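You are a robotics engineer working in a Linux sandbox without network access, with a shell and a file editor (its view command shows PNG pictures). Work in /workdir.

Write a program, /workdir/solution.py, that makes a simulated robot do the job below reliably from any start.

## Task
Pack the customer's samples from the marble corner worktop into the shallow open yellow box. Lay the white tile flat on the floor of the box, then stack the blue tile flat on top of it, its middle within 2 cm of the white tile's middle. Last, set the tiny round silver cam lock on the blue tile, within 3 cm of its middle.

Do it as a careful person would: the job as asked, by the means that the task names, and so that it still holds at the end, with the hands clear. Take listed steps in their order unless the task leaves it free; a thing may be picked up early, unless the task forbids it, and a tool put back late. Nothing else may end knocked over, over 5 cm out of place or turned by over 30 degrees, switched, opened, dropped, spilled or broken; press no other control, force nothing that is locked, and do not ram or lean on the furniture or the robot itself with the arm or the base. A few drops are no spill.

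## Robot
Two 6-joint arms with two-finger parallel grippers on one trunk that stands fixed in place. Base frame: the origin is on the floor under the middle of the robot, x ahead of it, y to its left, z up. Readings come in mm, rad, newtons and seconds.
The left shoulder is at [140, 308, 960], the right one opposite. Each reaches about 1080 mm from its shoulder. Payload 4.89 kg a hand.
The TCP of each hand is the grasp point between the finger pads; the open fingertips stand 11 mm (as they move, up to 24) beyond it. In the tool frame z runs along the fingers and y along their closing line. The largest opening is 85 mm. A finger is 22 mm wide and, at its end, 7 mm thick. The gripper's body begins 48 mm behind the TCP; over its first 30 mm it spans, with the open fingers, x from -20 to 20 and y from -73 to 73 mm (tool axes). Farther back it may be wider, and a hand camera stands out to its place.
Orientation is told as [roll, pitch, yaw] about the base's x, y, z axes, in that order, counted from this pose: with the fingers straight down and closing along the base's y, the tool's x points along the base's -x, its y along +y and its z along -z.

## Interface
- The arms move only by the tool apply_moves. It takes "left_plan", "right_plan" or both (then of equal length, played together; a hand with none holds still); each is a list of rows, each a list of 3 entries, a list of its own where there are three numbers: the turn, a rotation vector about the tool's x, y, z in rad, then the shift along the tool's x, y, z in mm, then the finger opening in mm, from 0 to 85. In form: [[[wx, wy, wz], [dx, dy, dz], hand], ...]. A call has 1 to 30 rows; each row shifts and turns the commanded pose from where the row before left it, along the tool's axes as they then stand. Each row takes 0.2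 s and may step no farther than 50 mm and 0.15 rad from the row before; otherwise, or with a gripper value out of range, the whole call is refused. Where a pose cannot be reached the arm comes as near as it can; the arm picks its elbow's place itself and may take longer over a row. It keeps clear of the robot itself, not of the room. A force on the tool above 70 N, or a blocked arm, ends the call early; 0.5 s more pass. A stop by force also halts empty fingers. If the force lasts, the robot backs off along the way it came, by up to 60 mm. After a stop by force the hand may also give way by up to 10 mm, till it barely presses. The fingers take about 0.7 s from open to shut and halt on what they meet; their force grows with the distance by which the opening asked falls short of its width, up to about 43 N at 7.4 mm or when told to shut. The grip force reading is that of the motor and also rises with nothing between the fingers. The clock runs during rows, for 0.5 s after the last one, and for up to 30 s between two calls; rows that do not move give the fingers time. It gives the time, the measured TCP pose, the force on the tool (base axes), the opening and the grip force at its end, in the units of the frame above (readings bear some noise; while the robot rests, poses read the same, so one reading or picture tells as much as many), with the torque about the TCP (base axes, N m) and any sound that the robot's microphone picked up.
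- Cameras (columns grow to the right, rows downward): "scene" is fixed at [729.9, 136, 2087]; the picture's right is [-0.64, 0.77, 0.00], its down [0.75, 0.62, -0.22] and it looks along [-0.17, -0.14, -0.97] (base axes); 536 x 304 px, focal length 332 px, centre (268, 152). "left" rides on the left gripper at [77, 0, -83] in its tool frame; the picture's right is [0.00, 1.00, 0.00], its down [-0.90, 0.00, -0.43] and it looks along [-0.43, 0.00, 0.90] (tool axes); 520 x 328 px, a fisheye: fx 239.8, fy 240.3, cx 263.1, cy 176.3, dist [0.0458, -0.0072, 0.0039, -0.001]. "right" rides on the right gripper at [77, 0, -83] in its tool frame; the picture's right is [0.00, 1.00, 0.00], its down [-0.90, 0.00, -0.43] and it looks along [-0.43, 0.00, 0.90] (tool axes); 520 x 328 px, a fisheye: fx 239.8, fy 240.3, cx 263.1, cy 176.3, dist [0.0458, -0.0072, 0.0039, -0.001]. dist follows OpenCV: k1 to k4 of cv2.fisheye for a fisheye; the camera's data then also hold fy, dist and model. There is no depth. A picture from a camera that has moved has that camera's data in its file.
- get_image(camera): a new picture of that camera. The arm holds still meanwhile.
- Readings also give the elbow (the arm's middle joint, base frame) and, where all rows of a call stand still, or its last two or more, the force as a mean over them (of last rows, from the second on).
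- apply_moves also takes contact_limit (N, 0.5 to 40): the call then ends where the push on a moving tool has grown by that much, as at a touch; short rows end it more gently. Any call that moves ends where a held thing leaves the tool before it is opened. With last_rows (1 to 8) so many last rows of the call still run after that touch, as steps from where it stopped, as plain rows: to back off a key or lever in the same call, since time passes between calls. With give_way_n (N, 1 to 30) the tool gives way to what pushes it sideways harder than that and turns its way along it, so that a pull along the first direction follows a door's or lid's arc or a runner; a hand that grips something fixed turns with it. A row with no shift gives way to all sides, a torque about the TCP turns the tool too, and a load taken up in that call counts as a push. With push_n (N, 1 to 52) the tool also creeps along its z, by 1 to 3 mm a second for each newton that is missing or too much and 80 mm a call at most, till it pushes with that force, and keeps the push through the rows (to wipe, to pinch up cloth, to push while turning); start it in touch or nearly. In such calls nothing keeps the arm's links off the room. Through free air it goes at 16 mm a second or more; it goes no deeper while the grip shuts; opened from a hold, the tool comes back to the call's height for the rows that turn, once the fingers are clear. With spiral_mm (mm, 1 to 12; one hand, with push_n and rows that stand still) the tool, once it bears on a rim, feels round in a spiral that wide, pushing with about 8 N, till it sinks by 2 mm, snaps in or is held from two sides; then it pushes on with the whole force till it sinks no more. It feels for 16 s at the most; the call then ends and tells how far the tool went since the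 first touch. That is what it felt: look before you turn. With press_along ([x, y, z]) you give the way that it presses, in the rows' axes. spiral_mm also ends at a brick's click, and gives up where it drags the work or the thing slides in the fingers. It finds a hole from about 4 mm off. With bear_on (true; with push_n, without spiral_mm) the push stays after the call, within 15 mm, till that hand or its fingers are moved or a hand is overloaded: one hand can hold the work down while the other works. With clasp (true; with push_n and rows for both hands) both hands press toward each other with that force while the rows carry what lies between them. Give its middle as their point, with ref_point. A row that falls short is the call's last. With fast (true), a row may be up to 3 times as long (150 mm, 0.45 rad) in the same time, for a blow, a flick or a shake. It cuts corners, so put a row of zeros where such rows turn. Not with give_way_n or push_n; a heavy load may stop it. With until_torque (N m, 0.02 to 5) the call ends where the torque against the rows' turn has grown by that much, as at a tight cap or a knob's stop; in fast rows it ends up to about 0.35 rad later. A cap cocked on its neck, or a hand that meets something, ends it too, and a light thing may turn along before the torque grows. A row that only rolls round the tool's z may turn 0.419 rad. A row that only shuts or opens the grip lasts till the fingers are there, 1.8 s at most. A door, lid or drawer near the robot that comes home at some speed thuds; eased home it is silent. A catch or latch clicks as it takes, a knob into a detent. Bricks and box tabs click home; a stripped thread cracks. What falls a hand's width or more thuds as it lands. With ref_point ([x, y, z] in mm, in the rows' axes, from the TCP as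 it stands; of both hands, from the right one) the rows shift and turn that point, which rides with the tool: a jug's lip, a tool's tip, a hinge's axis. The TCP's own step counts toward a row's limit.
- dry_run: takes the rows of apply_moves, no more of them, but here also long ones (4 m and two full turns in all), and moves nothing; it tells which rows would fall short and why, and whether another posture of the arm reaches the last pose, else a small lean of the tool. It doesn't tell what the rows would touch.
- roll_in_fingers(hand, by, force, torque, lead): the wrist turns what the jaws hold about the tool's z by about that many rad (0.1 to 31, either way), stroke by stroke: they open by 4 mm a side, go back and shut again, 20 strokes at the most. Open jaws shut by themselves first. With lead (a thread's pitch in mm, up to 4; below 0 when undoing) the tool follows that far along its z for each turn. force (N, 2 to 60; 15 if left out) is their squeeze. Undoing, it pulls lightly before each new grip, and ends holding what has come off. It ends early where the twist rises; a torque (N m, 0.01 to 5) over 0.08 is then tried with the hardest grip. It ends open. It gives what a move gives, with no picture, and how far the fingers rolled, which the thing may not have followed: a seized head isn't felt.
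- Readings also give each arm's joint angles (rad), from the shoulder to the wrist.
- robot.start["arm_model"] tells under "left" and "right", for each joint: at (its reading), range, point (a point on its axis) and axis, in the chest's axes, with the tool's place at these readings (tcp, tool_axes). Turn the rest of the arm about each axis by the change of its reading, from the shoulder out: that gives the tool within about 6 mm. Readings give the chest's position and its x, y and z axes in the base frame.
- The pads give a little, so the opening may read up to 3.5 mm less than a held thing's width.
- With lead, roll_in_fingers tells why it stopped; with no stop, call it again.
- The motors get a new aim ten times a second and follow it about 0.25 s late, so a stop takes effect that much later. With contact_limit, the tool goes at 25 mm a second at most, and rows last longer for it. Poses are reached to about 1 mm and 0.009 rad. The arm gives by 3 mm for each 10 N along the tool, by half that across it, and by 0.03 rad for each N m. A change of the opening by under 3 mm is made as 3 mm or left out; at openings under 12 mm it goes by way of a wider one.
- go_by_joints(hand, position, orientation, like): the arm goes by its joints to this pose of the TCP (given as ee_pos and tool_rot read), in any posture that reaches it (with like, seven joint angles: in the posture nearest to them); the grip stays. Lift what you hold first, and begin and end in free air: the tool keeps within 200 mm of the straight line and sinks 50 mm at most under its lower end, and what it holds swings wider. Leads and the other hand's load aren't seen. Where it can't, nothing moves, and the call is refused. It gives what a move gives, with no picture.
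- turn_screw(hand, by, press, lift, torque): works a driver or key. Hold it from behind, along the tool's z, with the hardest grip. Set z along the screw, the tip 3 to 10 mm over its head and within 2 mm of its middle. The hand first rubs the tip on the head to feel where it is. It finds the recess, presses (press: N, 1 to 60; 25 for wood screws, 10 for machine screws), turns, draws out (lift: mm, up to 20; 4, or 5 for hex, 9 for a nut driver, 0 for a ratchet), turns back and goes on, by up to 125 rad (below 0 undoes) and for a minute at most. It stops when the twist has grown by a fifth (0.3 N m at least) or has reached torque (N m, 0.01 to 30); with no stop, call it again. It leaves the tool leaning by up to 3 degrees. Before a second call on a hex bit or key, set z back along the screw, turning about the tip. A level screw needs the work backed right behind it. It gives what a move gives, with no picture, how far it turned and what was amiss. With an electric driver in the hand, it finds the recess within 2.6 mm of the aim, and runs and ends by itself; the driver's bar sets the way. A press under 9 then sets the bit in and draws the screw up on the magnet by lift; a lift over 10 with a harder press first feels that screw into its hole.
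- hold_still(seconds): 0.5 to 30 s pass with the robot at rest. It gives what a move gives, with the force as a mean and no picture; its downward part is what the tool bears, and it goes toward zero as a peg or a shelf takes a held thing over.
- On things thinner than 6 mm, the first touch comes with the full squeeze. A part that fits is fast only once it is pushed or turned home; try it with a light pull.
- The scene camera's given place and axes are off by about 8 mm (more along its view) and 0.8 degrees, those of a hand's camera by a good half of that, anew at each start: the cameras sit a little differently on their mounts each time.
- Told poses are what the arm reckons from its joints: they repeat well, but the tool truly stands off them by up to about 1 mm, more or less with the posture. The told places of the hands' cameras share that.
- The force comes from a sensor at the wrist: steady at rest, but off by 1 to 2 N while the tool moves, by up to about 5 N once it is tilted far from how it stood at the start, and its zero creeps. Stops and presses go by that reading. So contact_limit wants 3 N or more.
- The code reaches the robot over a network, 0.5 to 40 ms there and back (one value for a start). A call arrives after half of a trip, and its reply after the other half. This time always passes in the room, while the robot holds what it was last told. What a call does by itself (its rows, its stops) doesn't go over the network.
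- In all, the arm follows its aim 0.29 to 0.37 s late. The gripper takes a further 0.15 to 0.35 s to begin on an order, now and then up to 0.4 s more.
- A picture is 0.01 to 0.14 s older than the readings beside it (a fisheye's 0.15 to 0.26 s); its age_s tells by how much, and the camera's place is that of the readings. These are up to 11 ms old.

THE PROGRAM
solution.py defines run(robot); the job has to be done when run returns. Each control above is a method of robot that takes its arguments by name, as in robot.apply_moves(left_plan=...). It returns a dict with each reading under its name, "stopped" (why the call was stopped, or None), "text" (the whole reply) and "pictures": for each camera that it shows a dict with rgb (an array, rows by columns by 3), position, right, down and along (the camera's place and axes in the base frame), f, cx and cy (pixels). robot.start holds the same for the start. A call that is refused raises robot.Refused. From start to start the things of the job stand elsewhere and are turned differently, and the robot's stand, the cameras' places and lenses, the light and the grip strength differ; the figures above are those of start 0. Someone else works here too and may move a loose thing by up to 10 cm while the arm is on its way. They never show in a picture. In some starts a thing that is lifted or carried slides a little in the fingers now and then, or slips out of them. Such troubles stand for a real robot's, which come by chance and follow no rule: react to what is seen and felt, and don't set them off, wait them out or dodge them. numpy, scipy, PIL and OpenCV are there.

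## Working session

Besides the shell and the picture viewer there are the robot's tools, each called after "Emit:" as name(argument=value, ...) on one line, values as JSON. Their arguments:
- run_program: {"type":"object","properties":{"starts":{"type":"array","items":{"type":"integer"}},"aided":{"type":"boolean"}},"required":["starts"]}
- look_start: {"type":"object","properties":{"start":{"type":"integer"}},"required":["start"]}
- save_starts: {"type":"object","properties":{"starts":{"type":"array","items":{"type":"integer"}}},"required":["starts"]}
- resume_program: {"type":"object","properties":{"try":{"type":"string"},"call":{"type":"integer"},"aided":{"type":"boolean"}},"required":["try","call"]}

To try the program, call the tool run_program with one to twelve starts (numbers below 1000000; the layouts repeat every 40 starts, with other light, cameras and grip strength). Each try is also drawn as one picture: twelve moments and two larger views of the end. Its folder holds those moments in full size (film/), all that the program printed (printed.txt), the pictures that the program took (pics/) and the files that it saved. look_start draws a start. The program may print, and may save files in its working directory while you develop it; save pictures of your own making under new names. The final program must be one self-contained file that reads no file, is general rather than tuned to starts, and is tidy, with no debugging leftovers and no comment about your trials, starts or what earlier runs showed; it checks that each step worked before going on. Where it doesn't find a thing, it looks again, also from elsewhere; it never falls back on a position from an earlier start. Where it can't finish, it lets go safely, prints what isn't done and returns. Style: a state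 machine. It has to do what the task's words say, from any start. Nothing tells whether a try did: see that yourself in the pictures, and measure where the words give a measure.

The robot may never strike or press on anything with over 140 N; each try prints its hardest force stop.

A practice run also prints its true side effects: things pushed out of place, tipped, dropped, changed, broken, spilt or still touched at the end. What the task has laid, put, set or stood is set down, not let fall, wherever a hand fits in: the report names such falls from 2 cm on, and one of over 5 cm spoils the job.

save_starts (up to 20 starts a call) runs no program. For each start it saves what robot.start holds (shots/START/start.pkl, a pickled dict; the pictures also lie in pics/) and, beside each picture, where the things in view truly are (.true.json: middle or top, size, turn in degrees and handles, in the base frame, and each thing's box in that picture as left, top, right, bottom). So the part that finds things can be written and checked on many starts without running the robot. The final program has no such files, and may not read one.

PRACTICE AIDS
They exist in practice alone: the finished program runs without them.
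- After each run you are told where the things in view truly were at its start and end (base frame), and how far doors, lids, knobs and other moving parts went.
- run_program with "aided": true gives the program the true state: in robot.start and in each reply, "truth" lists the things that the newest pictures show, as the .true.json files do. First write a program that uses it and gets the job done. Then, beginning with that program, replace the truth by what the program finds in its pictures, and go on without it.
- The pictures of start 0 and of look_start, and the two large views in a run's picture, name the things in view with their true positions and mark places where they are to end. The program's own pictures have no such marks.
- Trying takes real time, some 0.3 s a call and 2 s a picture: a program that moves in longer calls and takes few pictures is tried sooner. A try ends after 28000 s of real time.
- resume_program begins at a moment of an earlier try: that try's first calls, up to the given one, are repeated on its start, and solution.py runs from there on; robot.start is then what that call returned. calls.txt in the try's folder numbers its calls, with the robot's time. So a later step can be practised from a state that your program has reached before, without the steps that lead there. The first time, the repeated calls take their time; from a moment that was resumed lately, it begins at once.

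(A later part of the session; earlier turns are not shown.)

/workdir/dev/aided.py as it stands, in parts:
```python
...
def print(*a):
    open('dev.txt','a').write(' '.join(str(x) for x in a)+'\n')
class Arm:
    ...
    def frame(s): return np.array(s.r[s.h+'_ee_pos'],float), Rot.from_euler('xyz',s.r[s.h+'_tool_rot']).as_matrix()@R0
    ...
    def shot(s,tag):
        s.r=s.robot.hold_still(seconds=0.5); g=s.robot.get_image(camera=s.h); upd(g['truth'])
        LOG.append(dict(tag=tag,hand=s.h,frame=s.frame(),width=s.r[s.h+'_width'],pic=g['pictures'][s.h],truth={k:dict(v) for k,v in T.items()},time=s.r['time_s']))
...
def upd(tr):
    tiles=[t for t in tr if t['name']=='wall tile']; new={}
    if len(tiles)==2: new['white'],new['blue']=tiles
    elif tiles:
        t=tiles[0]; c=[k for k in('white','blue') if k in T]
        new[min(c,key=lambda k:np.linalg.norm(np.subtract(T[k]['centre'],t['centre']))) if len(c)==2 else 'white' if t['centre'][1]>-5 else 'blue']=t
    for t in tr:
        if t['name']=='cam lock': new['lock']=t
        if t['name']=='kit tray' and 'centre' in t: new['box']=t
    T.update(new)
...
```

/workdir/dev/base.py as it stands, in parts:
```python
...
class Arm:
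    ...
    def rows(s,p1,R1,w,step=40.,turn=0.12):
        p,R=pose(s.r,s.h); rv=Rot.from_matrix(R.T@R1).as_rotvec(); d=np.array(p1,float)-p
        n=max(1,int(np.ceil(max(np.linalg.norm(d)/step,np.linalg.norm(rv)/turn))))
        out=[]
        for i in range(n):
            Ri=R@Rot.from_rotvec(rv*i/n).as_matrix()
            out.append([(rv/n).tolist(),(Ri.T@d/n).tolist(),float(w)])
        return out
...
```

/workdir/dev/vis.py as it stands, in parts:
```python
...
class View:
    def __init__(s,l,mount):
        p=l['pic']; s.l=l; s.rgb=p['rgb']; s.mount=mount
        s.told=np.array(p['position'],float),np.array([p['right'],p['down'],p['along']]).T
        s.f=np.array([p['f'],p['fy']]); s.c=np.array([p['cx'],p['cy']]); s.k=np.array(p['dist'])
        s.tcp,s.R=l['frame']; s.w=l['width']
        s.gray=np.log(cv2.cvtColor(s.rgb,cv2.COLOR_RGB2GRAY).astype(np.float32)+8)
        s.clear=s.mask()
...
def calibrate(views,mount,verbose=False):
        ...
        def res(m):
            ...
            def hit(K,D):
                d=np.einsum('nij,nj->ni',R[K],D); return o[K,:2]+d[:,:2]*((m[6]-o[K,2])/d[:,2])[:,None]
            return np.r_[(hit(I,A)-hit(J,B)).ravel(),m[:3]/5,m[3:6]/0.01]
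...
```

```bash
mkdir -p /workdir/src && cd /workdir/src && cat > 1_head.py <<'E'
"""Packs the white tile, the blue tile and the cam lock into the yellow box.

The right hand's camera surveys the worktop, and the right hand does the carrying. Either hand may
push a tile to where it can be grasped. Lengths are in mm and angles in rad, in the base frame.

A tool pose is (x, y, z, yaw, tilt): the camera rides on the side that yaw points to, and a positive
tilt leans the hand to that side. A thing's pose is (x, y, z, yaw, pitch, roll) of the middle of its
underside, with its long side along yaw.
"""
import itertools
from collections import namedtuple
from enum import Enum, auto
from functools import cached_property

import cv2
import numpy as np
from scipy import ndimage
from scipy.optimize import least_squares
from scipy.spatial.transform import Rotation

rad = np.radians
UP = np.array([0.0, 0.0, 1.0, 0.0, 0.0])

# The kitchen: the worktop's height is a first guess, the rest are bounds that the arms keep to.
WORKTOP_Z = 930.0
CABINETS_X, CABINETS_Z = 340.0, 1372.0
WALL_Y = -725.0
CLUTTER_HEIGHT = 170.0
BOX_FLOOR, BOX_WALL = 4.0, 8.0
WIDE_OPEN = 85.0


# ---------------------------------------------------------------- geometry

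def wrap(angle, period=2 * np.pi):
    return (angle + period / 2) % period - period / 2


def heading(angle):
    return np.stack([np.cos(angle), np.sin(angle)], axis=-1)


def length(vectors):
    return np.linalg.norm(vectors, axis=-1)


def ramp(value, low, high):
    return np.clip((value - low) / (high - low), 0, 1)


def blur(image, sigma):
    return cv2.GaussianBlur(image, (0, 0), sigma)


def disc(radius):
    return cv2.getStructuringElement(cv2.MORPH_ELLIPSE, (2 * radius + 1, 2 * radius + 1))


def plane_grid(low, high, step, z):
    x, y = np.meshgrid(np.arange(low[0], high[0], step), np.arange(low[1], high[1], step), indexing="ij")
    return np.stack([x, y, np.full(x.shape, z)], axis=-1).astype(np.float32)


def tool_axes(poses):
    """The tool's x, y and z axes, as the columns of a matrix for each tool pose."""
    cy, sy, ct, st = np.cos(poses[..., 3]), np.sin(poses[..., 3]), np.cos(poses[..., 4]), np.sin(poses[..., 4])
    entries = [-cy * ct, -sy, -cy * st, -sy * ct, cy, -sy * st, st, 0 * st, -ct]
    return np.stack(entries, axis=-1).reshape(poses.shape[:-1] + (3, 3))


def thing_axes(poses):
    return Rotation.from_euler("ZYX", poses[..., 3:6].reshape(-1, 3)).as_matrix().reshape(poses.shape[:-1] + (3, 3))


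def tool_points(poses, points):
    return poses[..., None, :3] + points @ np.swapaxes(tool_axes(poses), -1, -2)


def thing_points(poses, points):
    return poses[..., None, :3] + points @ np.swapaxes(thing_axes(poses), -1, -2)


def seen_from(pose, xy):
    """Places on the worktop, measured along and across a thing from its middle."""
    shift = xy - pose[:2]
    return np.stack([shift @ heading(pose[3]), shift @ heading(pose[3] + np.pi / 2)], axis=-1)


def finger_tip(opening):
    """How far the fingertips stand beyond the TCP."""
    return np.interp(opening, [14, 30, 50, 75, 85], [23.7, 23.1, 20.5, 14.0, 10.4])


def tip_depth(opening, tilt):
    """How far the lowest corner of the fingertips lies below the TCP."""
    return finger_tip(opening) * np.cos(tilt) + 11 * np.abs(np.sin(tilt))


def hand_parts(opening):
    """Convex lumps that together enclose pads, knuckles, links and palm, in the tool frame."""
    gap, tip = opening / 2, finger_tip(opening)
    link = max(gap + 30, 50)
    prisms = [(11, [(gap, tip), (gap + 7, tip), (gap + 12, tip - 14), (gap + 13, tip - 38), (gap, tip - 38)]),
              (15, [(gap, tip - 38), (gap + 17, tip - 37), (gap + 26, tip - 44), (gap + 26, -50), (gap - 6, -50)]),
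              (20, [(gap + 10, tip - 46), (link, -48), (link - 5, -65), (gap - 6, -65)]),
              (38, [(0, -66), (42, -66), (42, -85), (0, -85)])]
    return [np.array([(x, side * y, z) for x in (-half, 0, half) for y, z in profile])
            for half, profile in prisms for side in (-1, 1)]


def hand_points(opening):
    camera = [(x, y, -68) for x in (60, 100) for y in (-24, 0, 24)]
    wrist = [(50 * np.cos(a), 50 * np.sin(a), z) for a in np.arange(4) * np.pi / 2 for z in (-120, -180)]
    return np.vstack(hand_parts(opening) + [camera, wrist])


def anneal(cost, seed, spread, rounds=8, size=150):
    """Minimises cost(candidates, progress) by sampling ever closer around the best so far."""
    random = np.random.default_rng(0)
    best = seed[None]
    for step in range(rounds):
        noise = random.normal(size=(size,) + seed.shape) * np.asarray(spread) * 0.68 ** step
        pool = np.concatenate([best, best[random.integers(len(best), size=size)] + noise])
        best = pool[np.argsort(cost(pool, step / (rounds - 1)))[:10]]
    return best

E
cat > 2_vision.py <<'E'

# ---------------------------------------------------------------- pictures

Shot = namedtuple("Shot", "picture tcp axes opening")


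def camera_frame(picture, mount):
    """The camera's place and axes, corrected for how it sits on its mount."""
    told = np.array([picture["right"], picture["down"], picture["along"]]).T
    return picture["position"] + told @ mount[:3], told @ Rotation.from_rotvec(mount[3:6]).as_matrix()


class View:
    """A picture of the hand's fisheye camera, in which points of the room can be looked up."""

    def __init__(self, shot, mount):
        self.shot = shot
        self.eye, self.frame = (part.astype(np.float32) for part in camera_frame(shot.picture, mount))
        self.focal = np.float32([shot.picture["f"], shot.picture["fy"]])
        self.centre = np.float32([shot.picture["cx"], shot.picture["cy"]])
        self.dist = np.float32([*shot.picture["dist"][::-1], 1])

    def project(self, points):
        ray = (points.astype(np.float32) - self.eye) @ self.frame
        aside = np.hypot(ray[..., 0], ray[..., 1]) + 1e-6
        angle = np.arctan2(aside, ray[..., 2])
        return self.centre + self.focal * ray[..., :2] * (angle * np.polyval(self.dist, angle ** 2) / aside)[..., None]

    def sample(self, image, points):
        return cv2.remap(image, self.project(points), None, cv2.INTER_LINEAR)

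    def trust(self, points):
        """Near points that are seen from above count the most."""
        ray = self.eye - points
        distance = length(ray)
        return np.minimum((220 / distance) ** 2, 1.5) * ramp(ray[..., 2] / distance, 0.35, 0.6)

    @cached_property
    def clear(self):
        """1 where the picture shows the room, 0 on the hand and at the lens's rim."""
        row, column = np.indices(self.shot.picture["rgb"].shape[:2])
        hand = np.zeros(row.shape, np.uint8)
        for part in hand_parts(self.shot.opening):
            points = (part[:, None] + part[None]).reshape(-1, 3) / 2
            pixels = self.project(self.shot.tcp + points @ self.shot.axes.T).round().astype(np.int32)
            cv2.fillConvexPoly(hand, cv2.convexHull(pixels), 1)
        in_lens = length((np.dstack([column, row]) - self.centre) / self.focal) < 1.1
        return (in_lens & (cv2.dilate(hand, disc(3)) == 0)).astype(np.float32)

    @cached_property
    def tones(self):
        """Log red, green and blue, counted from the colour of the marble."""
        tones = np.log(blur(self.shot.picture["rgb"].astype(np.float32), 0.7) + 8)
        pale = (np.ptp(tones, axis=2) < 0.38) & (tones[..., 1] > np.log(80)) & (self.clear > 0)
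        return tones - np.median(tones[pale] if pale.any() else tones[self.clear > 0], axis=0)

    @cached_property
    def classes(self):
        red, green, blue = cv2.split(self.tones)
        warm, hue = ramp(red - blue, 0.18, 0.36), ramp((green - blue) / np.maximum(red - blue, 0.1), 0.53, 0.61)
        found = {"blue": ramp(blue - red, 0.12, 0.34), "yellow": warm * hue, "brown": warm * (1 - hue),
                 "dark": ramp(-green, 0.6, 0.9) * (1 - warm * hue)}
        return {**found, "pale": 1 - np.max(list(found.values()), axis=0)}

    @cached_property
    def evidence(self):
        """For each thing three layers: one that is higher on it than around it, one that marks what
        can't be part of it, and where the picture is clear."""
        red, green, blue = cv2.split(self.tones)
        classes = self.classes
        veins = ramp(np.abs(blur(green, 1.0) - blur(green, 2.5)), 0.002, 0.015)
        layers = {"white tile": (blue / 0.1, 2 * np.maximum(veins, 1 - classes["pale"])),
                  "blue tile": (1.5 * classes["blue"], 0.5 * (1 - classes["blue"])),
                  "box": (1.5 * classes["yellow"], 0.5 * (1 - classes["yellow"])),
                  "cam lock": (-(green + 2 * np.maximum(np.abs(red - blue) - 0.12, 0)) / 0.35,
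                               np.max([classes["blue"], classes["yellow"], classes["brown"]], axis=0))}
        return {name: cv2.merge([*pair, self.clear]) for name, pair in layers.items()}


def match_veins(views, top, reach):
    """Spots of the marble that two views share, as (first view, second view, ray in each)."""
    step, half = 1.5, 14
    grid = plane_grid((350, -680), (1150, 250), step, top)
    plans = []
    for view in views:
        green = view.sample(cv2.split(view.tones)[1], grid)
        usable = view.sample(view.classes["pale"] * view.clear, grid) > 0.9
        usable &= length(grid[..., :2] - view.eye[:2]) < 1.25 * (view.eye[2] - top)
        usable = cv2.erode(usable.astype(np.uint8), np.ones((2 * half + 1,) * 2, np.uint8))
        plans.append((blur(green, 0.8) - blur(green, 4), usable))

    def window(image, row, column, size):
        return image[row - size:row + size + 1, column - size:column + size + 1]

    def summit(three):
        return 0.5 * (three[0] - three[2]) / (three[0] - 2 * three[1] + three[2] - 1e-9)

    border = half + reach
    for i, j in itertools.combinations(range(len(views)), 2):
        shared = np.pad((plans[i][1] & plans[j][1])[border:-border, border:-border], border)
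        spots = cv2.goodFeaturesToTrack(plans[i][0], 50, 0.05, 12, mask=shared, blockSize=9)
        for column, row in [] if spots is None else spots[:, 0].astype(int):
            likeness = cv2.matchTemplate(window(plans[j][0], row, column, border),
                                         window(plans[i][0], row, column, half), cv2.TM_CCOEFF_NORMED)
            r, c = np.unravel_index(likeness.argmax(), likeness.shape)
            if likeness[r, c] > 0.7 and 0 < min(r, c) and max(r, c) < 2 * reach:
                shift = [r + summit(likeness[r - 1:r + 2, c]) - reach, c + summit(likeness[r, c - 1:c + 2]) - reach, 0]
                spot = grid[row, column]
                yield (i, j, (spot - views[i].eye) @ views[i].frame,
                       (spot + step * np.array(shift) - views[j].eye) @ views[j].frame)


def calibrate(shots, mount, top):
    """The camera's mount and the worktop's height with which the marble lines up in all shots."""
    for reach in (14, 4):
        matches = list(match_veins([View(shot, mount) for shot in shots], top, reach))
        if len(matches) < 30:
            break
        first, second, first_rays, second_rays = map(np.array, zip(*matches))

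        def misfit(guess):
            eyes, frames = map(np.array, zip(*[camera_frame(shot.picture, guess) for shot in shots]))

            def landing(index, rays):
                rays = np.einsum("nij,nj->ni", frames[index], rays)
                return eyes[index, :2] + rays[:, :2] * ((guess[6] - eyes[index, 2]) / rays[:, 2])[:, None]

            apart = landing(first, first_rays) - landing(second, second_rays)
            return np.r_[apart.ravel(), guess[:3] / 5, guess[3:6] / 0.01]

        best = least_squares(misfit, np.r_[mount, top], loss="cauchy", x_scale=[1, 1, 1, 0.005, 0.005, 0.005, 1]).x
        mount, top = best[:6], best[6]
    return mount, top


# ---------------------------------------------------------------- things

Sighting = namedtuple("Sighting", "pose score")


class Thing:
    """A thing of known size that is found by laying its outline over the pictures."""

    def __init__(self, name, size, sure):
        self.name, self.size, self.sure = name, np.array(size, float), sure
        self.pose = None
        self.small = size[0] < 30
        half = self.size[:2] / 2
        if self.small:
            normals = heading(np.arange(16) * np.pi / 8)
            outline, face = normals * half, normals[::4] * 2
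        else:
            sides = [((t * (half[0] - 4), side * half[1]), (0, side)) for side in (-1, 1) for t in np.linspace(-1, 1, 14)]
            ends = [((end * half[0], t * (half[1] - 4)), (end, 0)) for end in (-1, 1) for t in np.linspace(-1, 1, 7)]
            outline, normals = map(np.array, zip(*sides + ends))
            face = np.array(list(itertools.product(np.linspace(-1, 1, 9), np.linspace(-1, 1, 5)))) * (half - 7)
            if name == "box":
                face = (outline - 3 * normals)[::3]
        self.outline, self.normals, self.face = (np.pad(part, ((0, 0), (0, 1))).astype(np.float32)
                                                 for part in (outline, normals, face))

    def score(self, poses, views, gap=2.0):
        """How well each pose agrees with the views: 1 for an outline that shows all round."""
        poses = poses.astype(np.float32)
        axes = np.swapaxes(thing_axes(poses), 1, 2).astype(np.float32)
        foot, normals = poses[:, None, :3] + self.outline @ axes, self.normals @ axes
        height = axes[:, None, 2] * np.float32(self.size[2])
        face = poses[:, None, :3] + self.face @ axes + height
        edge = edge_weight = foreign = face_weight = 0
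        for view in views:
            trust = view.trust(poses[:, None, :3])
            if not trust.any():
                continue
            layers = view.evidence[self.name]
            # A white tile's side lies in shade, so its edge shows at the top all round.
            at_top = (((view.eye - foot) * normals).sum(-1, keepdims=True) < 0) | (self.name == "white tile")
            rim = foot + height * at_top
            inner, outer, on_face = (view.sample(layers, p) for p in (rim - gap * normals, rim + gap * normals, face))
            weight = trust * inner[..., 2] * outer[..., 2]
            edge, edge_weight = edge + weight * np.clip(inner[..., 0] - outer[..., 0], -0.3, 1), edge_weight + weight
            weight = trust * on_face[..., 2]
            foreign, face_weight = foreign + weight * on_face[..., 1], face_weight + weight
        if np.isscalar(edge):
            return np.full(len(poses), -1.0)
        edge = edge / (edge_weight + 0.15)
        if self.small:
            edge = np.hstack([edge, np.sort(edge, axis=1)[:, :5].repeat(2, axis=1)])
        return edge.mean(1) - ((foreign + 0.025) / (face_weight + 0.05)).mean(1)

    def refine(self, pose, views, spread, **effort):
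        def cost(poses, progress):
            return -self.score(poses, views, max(0.6 * spread[0], 2.0) ** (1 - progress) * 1.5 ** progress)

        pose = anneal(cost, pose, spread, **effort).mean(0)
        return Sighting(pose, self.score(pose[None], views)[0])

    def seeds(self, views, grid, step):
        """The grid points that look the most like this thing's inside."""
        total = weight = 0
        for view in views:
            own, foreign, clear = cv2.split(view.sample(view.evidence[self.name], grid))
            if self.small:
                foreign = blur(own * clear, 4) / (blur(clear, 4) + 1e-3) - own
            trust = clear * view.trust(grid)
            total, weight = total + trust * foreign, weight + trust
        if self.small:
            unlike = blur(total / (weight + 0.2), 1.2)
            likely = ndimage.binary_dilation((unlike == ndimage.minimum_filter(unlike, 5)) & (unlike < -0.12))
        else:
            unlike = ndimage.uniform_filter((total + 0.02) / (weight + 0.02), int(0.7 * self.size[1] / step) | 1)
            likely = unlike < 0.45
        return grid[likely][np.argsort(unlike[likely])[:3000 if self.small else 500]]

    def search(self, views, centre, reach, level, keep=3):
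        """The best sightings of the thing lying flat at this level around the centre, best first."""
        step = 2.5 if self.small else 6 if self.size[2] < 20 else 10
        grid = plane_grid(np.subtract(centre[:2], reach), np.add(centre[:2], reach), step, level + self.size[2] / 2)
        yaws = [0] if self.small else np.arange(0, np.pi, rad(6))
        poses = np.array([(x, y, level, yaw, 0, 0) for x, y, _ in self.seeds(views, grid, step) for yaw in yaws])
        if not len(poses):
            return []
        scores = np.concatenate([self.score(batch, views, max(0.7 * step, 2))
                                 for batch in np.array_split(poses, len(poses) // 4000 + 1)])
        spread = (0.6 * step, 0.6 * step, 0, 0 if self.small else 0.05, 0, 0)
        found = []
        while len(found) < keep and np.isfinite(scores.max()):
            pose = poses[scores.argmax()]
            found.append(self.refine(pose, views, spread))
            near = length(poses[:, :2] - pose[:2]) < (20 if self.small else 0.4 * self.size[1])
            scores[near & (np.abs(wrap(poses[:, 3] - pose[3], np.pi)) < 0.35)] = -np.inf
        return sorted(found, key=lambda sighting: -sighting.score)

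E
cd /workdir && cat > dev/h.py <<'E'
import sys,glob,pickle,time
for f in sorted(glob.glob('/workdir/src/[0-9]*.py')): exec(compile(open(f).read(),f,'exec'))
np.set_printoptions(suppress=True,linewidth=220,precision=2)
KEY={'white':'white tile','blue':'blue tile','lock':'cam lock','box':'box'}
TH={'white':Thing('white tile',(150,75,8),.3),'blue':Thing('blue tile',(150,75,8),.4),'box':Thing('box',(200,140,35),.4),'lock':Thing('cam lock',(14,14,12),.5)}
import os
def load(d,n=7):
    L=pickle.load(open(d+'/log.pkl','rb')); S=[Shot(l['pic'],*l['frame'],l['width']) for l in L]
    if os.path.exists(d+'/cal.pkl'): mount,top=pickle.load(open(d+'/cal.pkl','rb'))
    else: mount,top=calibrate(S[:n],np.zeros(6),930.); pickle.dump((mount,top),open(d+'/cal.pkl','wb'))
    V=[View(s,mount) for s in S]
    for v,l in zip(V,L): v.tag=l['tag']; v.truth=l['truth']
    return V,top
def tr(v,k):
    t=v.truth[k]; return np.array([*t['centre'][:2],t['centre'][2]-TH[k].size[2]/2,rad(t['yaw']+(0 if k=='box' else 90)),0,0])
def err(p,t): return np.round([*seen_from(t,p[:2]),np.degrees(wrap(p[3]-t[3],np.pi))],1)
def sheet(ims,n,path='dev/o.png'):
    ims=ims+[np.zeros_like(ims[0])]*(-len(ims)%n)
    cv2.imwrite(path,np.vstack([np.hstack(ims[i:i+n]) for i in range(0,len(ims),n)])[...,::-1])
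def draw(v,th,p,im=None,col=(255,0,0)):
    im=v.shot.picture['rgb'].copy() if im is None else im
    for u in v.project(thing_points(p,th.outline+[0,0,th.size[2]])): cv2.circle(im,tuple(np.round(u).astype(int).tolist()),1,col,-1)
    return im
E
cat > dev/ev.py <<'E'
exec(open('/workdir/dev/h.py').read())
for k in sys.argv[1].split(','):
  th=TH[k]
  for d in sorted(glob.glob(sys.argv[2])):
    V,top=load(d); t0=time.time(); t=tr(V[6],k); n=2 if k=='lock' else 3
    def rep(out,t):
        if not out: return 'none'
        far=[o for o in out if length(o[0][:2]-t[:2])>15]
        return f"{out[0][1]:.2f} {err(out[0][0],t)[:n]} f{far[0][1] if far else 0:.2f}"
    s=f"{k} {d[14:]} top {top:.1f} "+rep(th.search(V[:7],(740,-220),420,top,4),t)
    for tag in(('look ','close ','placed ') if k!='box' else ('over white','over blue','placed lock')):
        L=[v for v in V if v.tag==(tag+k if k!='box' else tag)][:1]
        if L: t=tr(L[0],k); s+=' | '+rep(th.search(L,t,130,top+t[2]-930),t)
    print(s,f'{time.time()-t0:.0f}s')
E
(python3 dev/ev.py white,blue 'runs/007*' > /tmp/a.txt; python3 dev/ev.py box,lock 'runs/007*' >> /tmp/a.txt); cat /tmp/a.txt
```

```text
white 16 top 931.8 0.45 [ 0.7 -0.3 -0.1] f0.20 | 0.61 [1.6 0.1 0.1] f0.41 | 0.20 [ 1.5 -0.7  1.2] f0.07 | 0.62 [ 2.9  0.5 -1. ] f0.16 2s
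white 17 top 931.7 0.35 [ 0.5 -0.4 -0.2] f-0.06 | 0.77 [-0.8 -1.1  0.2] f0.31 | 0.53 [-2.3 -1.4  0.2] f0.19 | 0.43 [-0.9  0.3  0.3] f0.00 1s
white 18 top 931.8 0.35 [-0.1  1.1  0.3] f-0.18 | 0.61 [0.1 0.8 0.3] f0.12 | 0.09 [122.5  25.1  -7.8] f0.09 | 0.29 [-6.5  0.8 -0.4] f0.11 1s
white 19 top 931.3 0.26 [-2.9 -3.7 -0.3] f-0.07 | 0.64 [ 0.6 -3.1  0.1] f0.10 1s
white 40 top 932.5 0.58 [-0.3  0.1 -0.4] f0.20 | 0.47 [ 2.6 -0.1 -0.2] f0.31 | 0.16 [68.1 -1.2 -0.9] f0.16 | 0.60 [-2.3  0.8  0.5] f0.13 1s
white 41 top 932.2 0.37 [ 0.1 -0.6  0.4] f0.08 | 0.73 [-0.6 -1.3  0. ] f0.22 | 0.47 [-10.7  -0.9  -0.4] f0.24 | 0.65 [-2.5 -1.1 -0.4] f0.41 2s
white 42 top 930.6 0.37 [-0.2  0.9  0.1] f0.03 | 0.53 [ 0.3  1.  -0.3] f0.36 | 0.31 [1.5 0.4 0.2] f0.23 | 0.51 [-4.7 -1.2 -1.7] f0.14 1s
white 44 top 932.4 0.56 [-1.6 -1.5  0. ] f0.05 | 0.20 [ 23.6 -89.9 -14.2] f0.20 | 0.18 [ 23.6 -89.5 -14.3] f0.18 | -0.29 [  45.  -105.1   26.8] f-0.29 1s
white 46 top 930.4 0.28 [ 1.1 -1.4 -0.4] f-0.01 | 0.57 [ 0.9 -1.2 -0.6] f0.17 1s
white 47 top 930.6 -0.16 [-294.6  524.6  -67. ] f-0.16 | 0.66 [ 3.4  0.4 -0.6] f-0.01 | 0.38 [ 1.1 -0.5  0.1] f-0.04 | 0.40 [0.3 1.4 0.2] f-0.01 1s
white 50 top 930.3 0.48 [-0.9  1.5 -0.3] f0.19 | 0.64 [-1.5  0.9  0.8] f0.38 | 0.54 [-1.1  1.9  0. ] f0.24 | 0.63 [-4.2  0.2 -0.3] f0.15 2s
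white 52 top 932.2 0.38 [0.7 2.7 0. ] f-0.03 | 0.33 [-2.7  2.6  0.3] f0.08 | 0.26 [-0.9  2.9  0.8] f0.08 | 0.51 [-3.3  1.   0.3] f0.18 1s
blue 16 top 931.8 0.56 [-0.5  0.1 -0.1] f0.00 | 0.86 [-1.1 -0.5  0.3] f0.44 | 0.85 [-1.1 -0.4  0.2] f0.36 | 0.81 [-0.4 -0.6  0.2] f0.44 2s
blue 17 top 931.7 0.52 [-0.4 -2.  -0.8] f0.29 | 0.78 [ 0.2 -1.3  0.1] f0.45 | 0.65 [ 0.5 -1.3 -0.1] f0.36 | 0.68 [ 0.9 -0.2  0.1] f0.43 2s
blue 18 top 931.8 0.73 [ 0.9  1.2 -0.1] f0.35 | 0.84 [-0.   0.7  0.3] f0.44 | 0.69 [2.1 1.  0.2] f0.45 | 0.84 [0.5 0.8 0.1] f0.44 2s
blue 19 top 931.3 0.75 [-1.6  0.5 -0. ] f0.36 | 0.74 [-1.8 -0.1  0.1] f0.44 | 0.20 [-0.6  1.7  0.3] f0.05 | 0.64 [-5.4  1.1  0.2] f0.36 2s
blue 40 top 932.5 0.60 [ 0.6 -0.5 -0.2] f0.00 | 0.88 [ 0.3 -0.5  0.2] f0.45 | 0.83 [ 0.1 -0.3  0.2] f0.43 | 0.54 [ 0.5 -0.3  0.5] f0.24 2s
blue 41 top 932.2 0.31 [-0.9 -4.1  0.4] f0.12 | 0.86 [ 0.4 -1.4  0.3] f0.45 | 0.79 [ 0.5 -1.2  0.2] f0.42 | 0.59 [-0.1 -1.1  0.1] f0.27 2s
blue 42 top 930.6 0.57 [ 0.8 -1.2 -0.5] f0.29 | 0.71 [-1.3 -0.6  0. ] f0.45 | 0.47 [ 3.  -1.2 -1.2] f0.23 | 0.66 [1.  0.8 0.1] f0.42 2s
blue 44 top 932.4 0.59 [-1.6  1.2  0.3] f0.27 | 0.84 [-2.   1.   0.1] f0.44 | 0.70 [-1.8  1.  -0.2] f0.30 1s
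blue 46 top 930.4 0.45 [-1.3 -0.1 -0. ] f0.20 | 0.87 [-0.3  1.3  0.1] f0.44 | 0.85 [-0.7  1.6  0. ] f0.44 | 0.56 [1.4 1.3 0.4] f0.34 2s
blue 47 top 930.6 0.77 [-0.8  0.1 -0.1] f0.41 | 0.87 [-1.8 -0.3  0.2] f0.45 | 0.85 [-1.9 -0.1  0.2] f0.45 | 0.82 [-0.8 -1.9 -0.6] f0.37 2s
blue 50 top 930.3 0.63 [-0.8  1.6  0.1] f0.29 | 0.72 [-2.5  1.4  0.1] f0.44 | 0.59 [-1.6  1.3 -0.1] f0.38 | 0.58 [-0.5 -0.  -0.9] f0.35 2s
blue 52 top 932.2 0.79 [-2.5 -0.1 -0.1] f0.41 | 0.73 [-5.5  0.  -0.1] f0.45 | 0.54 [-1.   0.2 -0.8] f0.37 | 0.60 [-3.   0.2 -0.1] f0.45 2s
box 16 top 931.8 0.86 [ 0.6  0.3 -0.2] f0.40 | 0.11 [32.7  0.1  0.4] f0.11 | 0.05 [92.6 -0.2 -0.8] f0.05 | 0.65 [ 0.4  1.  -0.3] f0.15 1s
box 17 top 931.7 0.94 [-1.6  1.  -0.3] f0.35 | 0.07 [-88.6   0.5  -0. ] f0.07 | 0.05 [45.2 -0.3  0. ] f0.05 1s
box 18 top 931.8 0.42 [-0.4 -0.6  0.2] f0.24 | -0.00 [-92.8  -2.    1.7] f-0.00 | 0.05 [90.6 -1.3 -0.3] f0.05 | 0.62 [-0.8 -0.9  0.1] f0.13 1s
box 19 top 931.3 0.89 [1.4 0.  0.1] f0.34 | 0.09 [49.2 -0.4 -0.3] f0.09 | 0.62 [ 1.2 -1.   0.5] f0.13 1s
box 40 top 932.5 0.93 [-0.8 -1.5 -0.1] f0.40 | 0.10 [-48.7  -0.9   0.2] f0.10 | 0.07 [-46.3  -0.3   0.6] f0.07 | 0.60 [-0.6 -1.4 -0.4] f0.24 1s
box 41 top 932.2 0.88 [ 0.4  2.1 -0.2] f0.35 | 0.07 [61.6  1.6 -1. ] f0.07 | 0.06 [ 29.8 -26.9 -89.9] f0.06 | 0.59 [0.2 1.7 0.1] f0.24 1s
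box 42 top 930.6 0.93 [-1.8 -0.4  0.3] f0.37 | 0.10 [44.6 -0.8  0.7] f0.10 | 0.10 [44.8 -1.   0.3] f0.10 | 0.69 [-2.4 -0.2  0.1] f0.16 1s
box 44 top 932.4 0.92 [-0.2  1.  -0.4] f0.35 | 0.27 [ 0.6  0.5 -0.1] f0.06 | 0.59 [ 0.   1.5 -0. ] f0.27 1s
box 46 top 930.4 0.92 [ 1.4  0.2 -0. ] f0.35 | 0.11 [-43.7   0.1   0.1] f0.11 | 0.60 [ 1.   0.9 -0.2] f0.25 1s
box 47 top 930.6 0.39 [ 0.3  1.2 -0.2] f0.12 | 0.09 [47.6  1.5 -0.6] f0.09 | 0.05 [92.1  1.4 -0.2] f0.05 | 0.69 [ 0.7  2.  -0.3] f0.17 1s
box 50 top 930.3 0.95 [-1.2 -0.1  0. ] f0.39 | 0.10 [-78.4  -0.1   0.2] f0.10 | 0.03 [-31.3 -30.2  89.6] f0.03 | 0.69 [-2.   0.7  0.1] f0.16 1s
box 52 top 932.2 0.93 [-2.8 -0.7 -0.5] f0.39 | 0.09 [-45.    0.8  -0.6] f0.09 | 0.10 [-49.4   0.7  -0.1] f0.10 1s
lock 16 top 931.8 0.43 [ 49.2 136.1] f0.43 | 0.67 [-0.3  0.5] f0.43 | 0.35 [50.  61.8] f0.35 | 0.89 [-1.   0.8] f0.30 1s
lock 17 top 931.7 0.54 [0.9 1. ] f0.29 | 0.82 [0.6 0.1] f0.22 | 0.29 [-38.3 -34.4] f0.29 0s
lock 18 top 931.8 0.71 [0.8 1.2] f0.40 | 0.57 [0.3 1.5] f0.22 | 0.63 [1.1 1.4] f0.27 | 0.88 [0.5 0.6] f0.38 1s
lock 19 top 931.3 0.73 [2.  0.5] f0.32 | 0.74 [ 2.4 -0.2] f0.52 | 0.72 [1.9 0.5] f0.33 | 0.86 [-0.9 -0.7] f0.35 0s
lock 40 top 932.5 0.32 [ 464.4 -392.7] f0.32 | 0.76 [-0.2  0.1] f0.25 | 0.67 [-0.3  0.4] f0.24 | 0.89 [-1.  -1.3] f0.45 1s
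lock 41 top 932.2 0.56 [-246.4  351.4] f0.56 | 0.82 [0.7 1.3] f0.33 | 0.41 [ 92.1 -18.7] f0.41 | 0.37 [32.9 88.2] f0.37 1s
lock 42 top 930.6 0.78 [-0.7  2. ] f0.45 | 0.75 [-0.9  1. ] f0.24 | 0.17 [ -35.5 -129.6] f0.17 | 0.42 [101.8   9.4] f0.42 1s
lock 44 top 932.4 0.66 [ 0.9 -1.2] f0.26 | 0.57 [72. -9.] f0.57 | 0.49 [ 4.2 -0.7] f0.45 | 0.87 [ 1.7 -3.2] f0.40 1s
lock 46 top 930.4 0.55 [3.  3.6] f0.34 | 0.72 [-1.4 -1.3] f0.20 | 0.42 [3.3 0.1] f0.19 | 0.89 [-0.6 -1. ] f0.39 1s
lock 47 top 930.6 0.42 [182.2  74.9] f0.42 | 0.63 [-0.9  1.9] f0.21 | 0.24 [-13.7 -29.8] f0.24 | 0.35 [ 31.4 120.6] f0.35 1s
lock 50 top 930.3 0.87 [ 0.3 -1.5] f0.28 | 0.58 [ 67.8 -55.8] f0.58 | 0.56 [ 66.9 -56. ] f0.56 | 0.36 [ -11.  -102.3] f0.36 1s
lock 52 top 932.2 0.62 [2.3 1.6] f0.35 | 0.31 [34.8 29. ] f0.31 | 0.33 [104.9  43. ] f0.33 0s
```

```bash
cd /workdir && cat > /tmp/t.py <<'E'
exec(open('/workdir/dev/h.py').read())
th=TH['lock']; rows=[]
def crop(v,t,R=20):
    u=v.project(t[:3]+[0,0,6]); return cv2.resize(cv2.getRectSubPix(v.shot.picture['rgb'],(2*R,2*R),tuple(u.tolist())),(130,130),interpolation=cv2.INTER_CUBIC)
for d in (16,40,41,47,44,50,52,42):
    V,top=load(f'runs/007_start{d}'); t=tr(V[6],'lock'); t[2]=top
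    s=th.refine(t,V[:7],(2,2,0,0,0,0)); row=[crop(v,t) for v in V[:6]]; print(d,t[:2],round(s.score,2),[round(float(th.refine(t,[v],(2,2,0,0,0,0)).score),2) for v in V[:6]],end=' ')
    for tag in('look lock','close lock','placed lock'):
        L=[v for v in V if v.tag==tag][:1]
        if L: t=tr(L[0],'lock'); t[2]+=top-930; row.append(crop(L[0],t,30)); print(tag,round(th.refine(t,L,(2,2,0,0,0,0)).score,2),end=' ')
        else: row.append(row[0]*0)
    print(); rows+=row
sheet(rows,9)
E
python3 /tmp/t.py
```

```text
16 [ 668. -390.] 0.65 [0.78, 0.58, 0.43, 0.51, 0.12, 0.46] look lock 0.68 close lock 0.69 placed lock 0.89 
40 [ 788. -474.] 0.84 [-0.5, 0.77, 0.02, -0.5, 0.77, 0.11] look lock 0.75 close lock 0.68 placed lock 0.89 
41 [ 668. -296.] 0.53 [0.81, 0.44, 0.5, 0.52, 0.44, 0.37] look lock 0.83 close lock 0.73 placed lock 0.89 
47 [ 677. -431.] 0.69 [0.69, 0.68, 0.42, 0.68, 0.14, 0.32] look lock 0.63 close lock 0.7 placed lock 0.89 
44 [ 753. -263.] 0.64 [-0.5, 0.48, 0.47, 0.62, 0.46, 0.7] look lock 0.44 close lock 0.53 placed lock 0.87 
50 [ 819. -418.] 0.87 [-0.5, 0.75, 0.73, -0.5, 0.77, 0.56] look lock 0.85 close lock 0.82 placed lock 0.89 
52 [ 656. -522.] 0.61 [-0.5, 0.02, -0.5, 0.48, 0.56, -0.5] look lock 0.6 close lock 0.42 
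42 [ 865. -260.] 0.78 [-0.5, -0.04, 0.51, 0.03, 0.56, 0.76] look lock 0.75 close lock 0.79 placed lock 0.89 
```

View /workdir/dev/o.png

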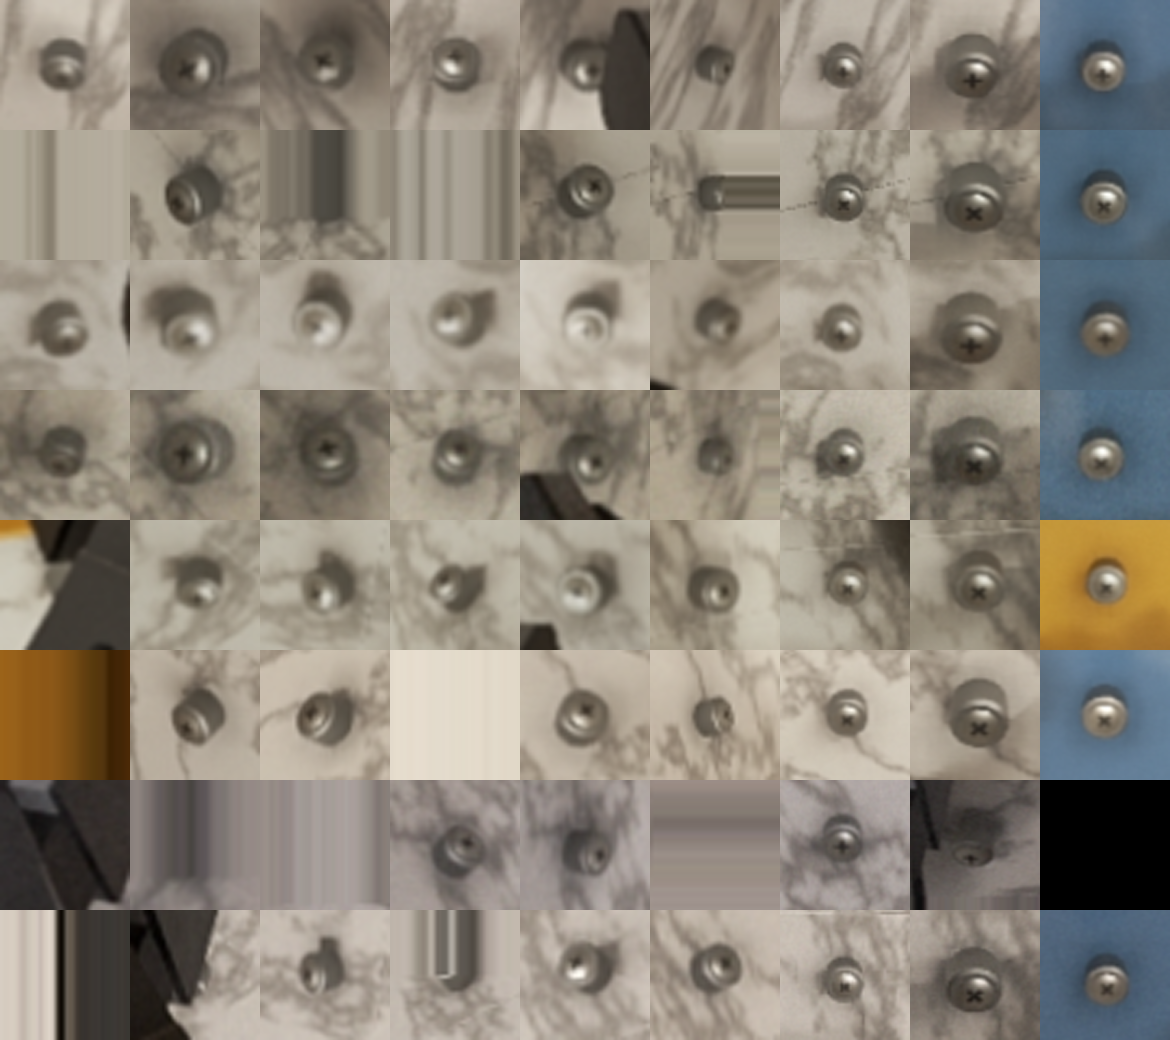

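```bash
cd /workdir && python3 - <<'E'
s=open('src/2_vision.py').read()
old=s[s.index("        if self.small:\n            unlike = blur(total"):s.index("    def search(self")]
new='''        if self.small:
            return grid[blur(total / (weight + 0.2), 1.2) < -0.08]
        unlike = ndimage.uniform_filter((total + 0.02) / (weight + 0.02), int(0.7 * self.size[1] / step) | 1)
        return grid[unlike < 0.45][np.argsort(unlike[unlike < 0.45])[:500]]

'''
s=s.replace(old,new); open('src/2_vision.py','w').write(s)
E
python3 dev/ev.py lock 'runs/007*'; cat > /tmp/t.py <<'E'
exec(open('/workdir/dev/h.py').read())
th=TH['lock']; rows=[]
def crop(v,t,R=30):
    u=v.project(t[:3]+[0,0,6]); return cv2.resize(cv2.getRectSubPix(v.shot.picture['rgb'],(2*R,2*R),tuple(u.tolist())),(130,130),interpolation=cv2.INTER_CUBIC)
for d in sorted(glob.glob('runs/007*')):
    V,top=load(d)
    for v in V:
        if v.tag in('look lock','close lock','look blue','placed blue'):
            t=tr(v,'lock')
            for s in th.search([v],v.shot.tcp,140,top,3):
                if s.score>0.42 and length(s.pose[:2]-t[:2])>12:
                    c=crop(v,s.pose); cv2.putText(c,f'{s.score:.2f}',(2,14),0,0.5,(255,0,0)); rows.append(c)
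sheet(rows,10)
E
python3 /tmp/t.py
```

```text
lock 16 top 931.8 0.65 [-0.3  0.1] f0.43 | 0.68 [-0.3  0.5] f0.43 | 0.65 [-0.4 -0.1] f0.41 | 0.89 [-1.   0.8] f0.37 1s
lock 17 top 931.7 0.55 [0.9 0.9] f0.31 | 0.82 [0.6 0.1] f0.25 | 0.77 [1.4 0.2] f0.29 1s
lock 18 top 931.8 0.71 [0.7 1.2] f0.42 | 0.57 [0.1 1. ] f0.27 | 0.63 [1.1 1.4] f0.27 | 0.88 [0.5 0.6] f0.38 1s
lock 19 top 931.3 0.73 [2.  0.5] f0.32 | 0.74 [ 2.4 -0.2] f0.52 | 0.73 [1.9 0.5] f0.33 | 0.86 [-0.9 -0.7] f0.35 1s
lock 40 top 932.5 0.84 [-0.7 -0.6] f0.33 | 0.75 [-0.2  0.1] f0.32 | 0.67 [-0.3  0.4] f0.27 | 0.89 [-0.5 -0.3] f0.45 1s
lock 41 top 932.2 0.56 [-246.4  351.4] f0.56 | 0.82 [0.7 1.3] f0.36 | 0.69 [1.2 0.1] f0.41 | 0.89 [-0.1  0.7] f0.37 1s
lock 42 top 930.6 0.78 [-0.7  2. ] f0.45 | 0.75 [-0.9  1. ] f0.24 | 0.79 [-1.   0.8] f0.25 | 0.89 [-0.6 -0.1] f0.42 1s
lock 44 top 932.4 0.66 [ 0.9 -1.2] f0.30 | 0.57 [72. -9.] f0.57 | 0.52 [-0.1 -1.5] f0.45 | 0.87 [ 1.6 -3.2] f0.48 1s
lock 46 top 930.4 0.55 [3.  3.6] f0.35 | 0.72 [-1.5 -1.3] f0.28 | 0.48 [-1.7 -0.6] f0.29 | 0.89 [-0.6 -0.9] f0.40 1s
lock 47 top 930.6 0.66 [0.6 1. ] f0.42 | 0.63 [-0.9  2. ] f0.31 | 0.65 [-0.4  2.2] f0.24 | 0.89 [-1.   0.3] f0.36 1s
lock 50 top 930.3 0.87 [ 0.3 -1.5] f0.31 | 0.81 [ 0.7 -2. ] f0.58 | 0.79 [-0.1 -2.1] f0.56 | 0.89 [ 0.4 -0.4] f0.36 1s
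lock 52 top 932.2 0.62 [2.3 1.6] f0.35 | 0.62 [2.9 0.8] f0.31 | 0.41 [ 5.8 -1.9] f0.33 1s
```

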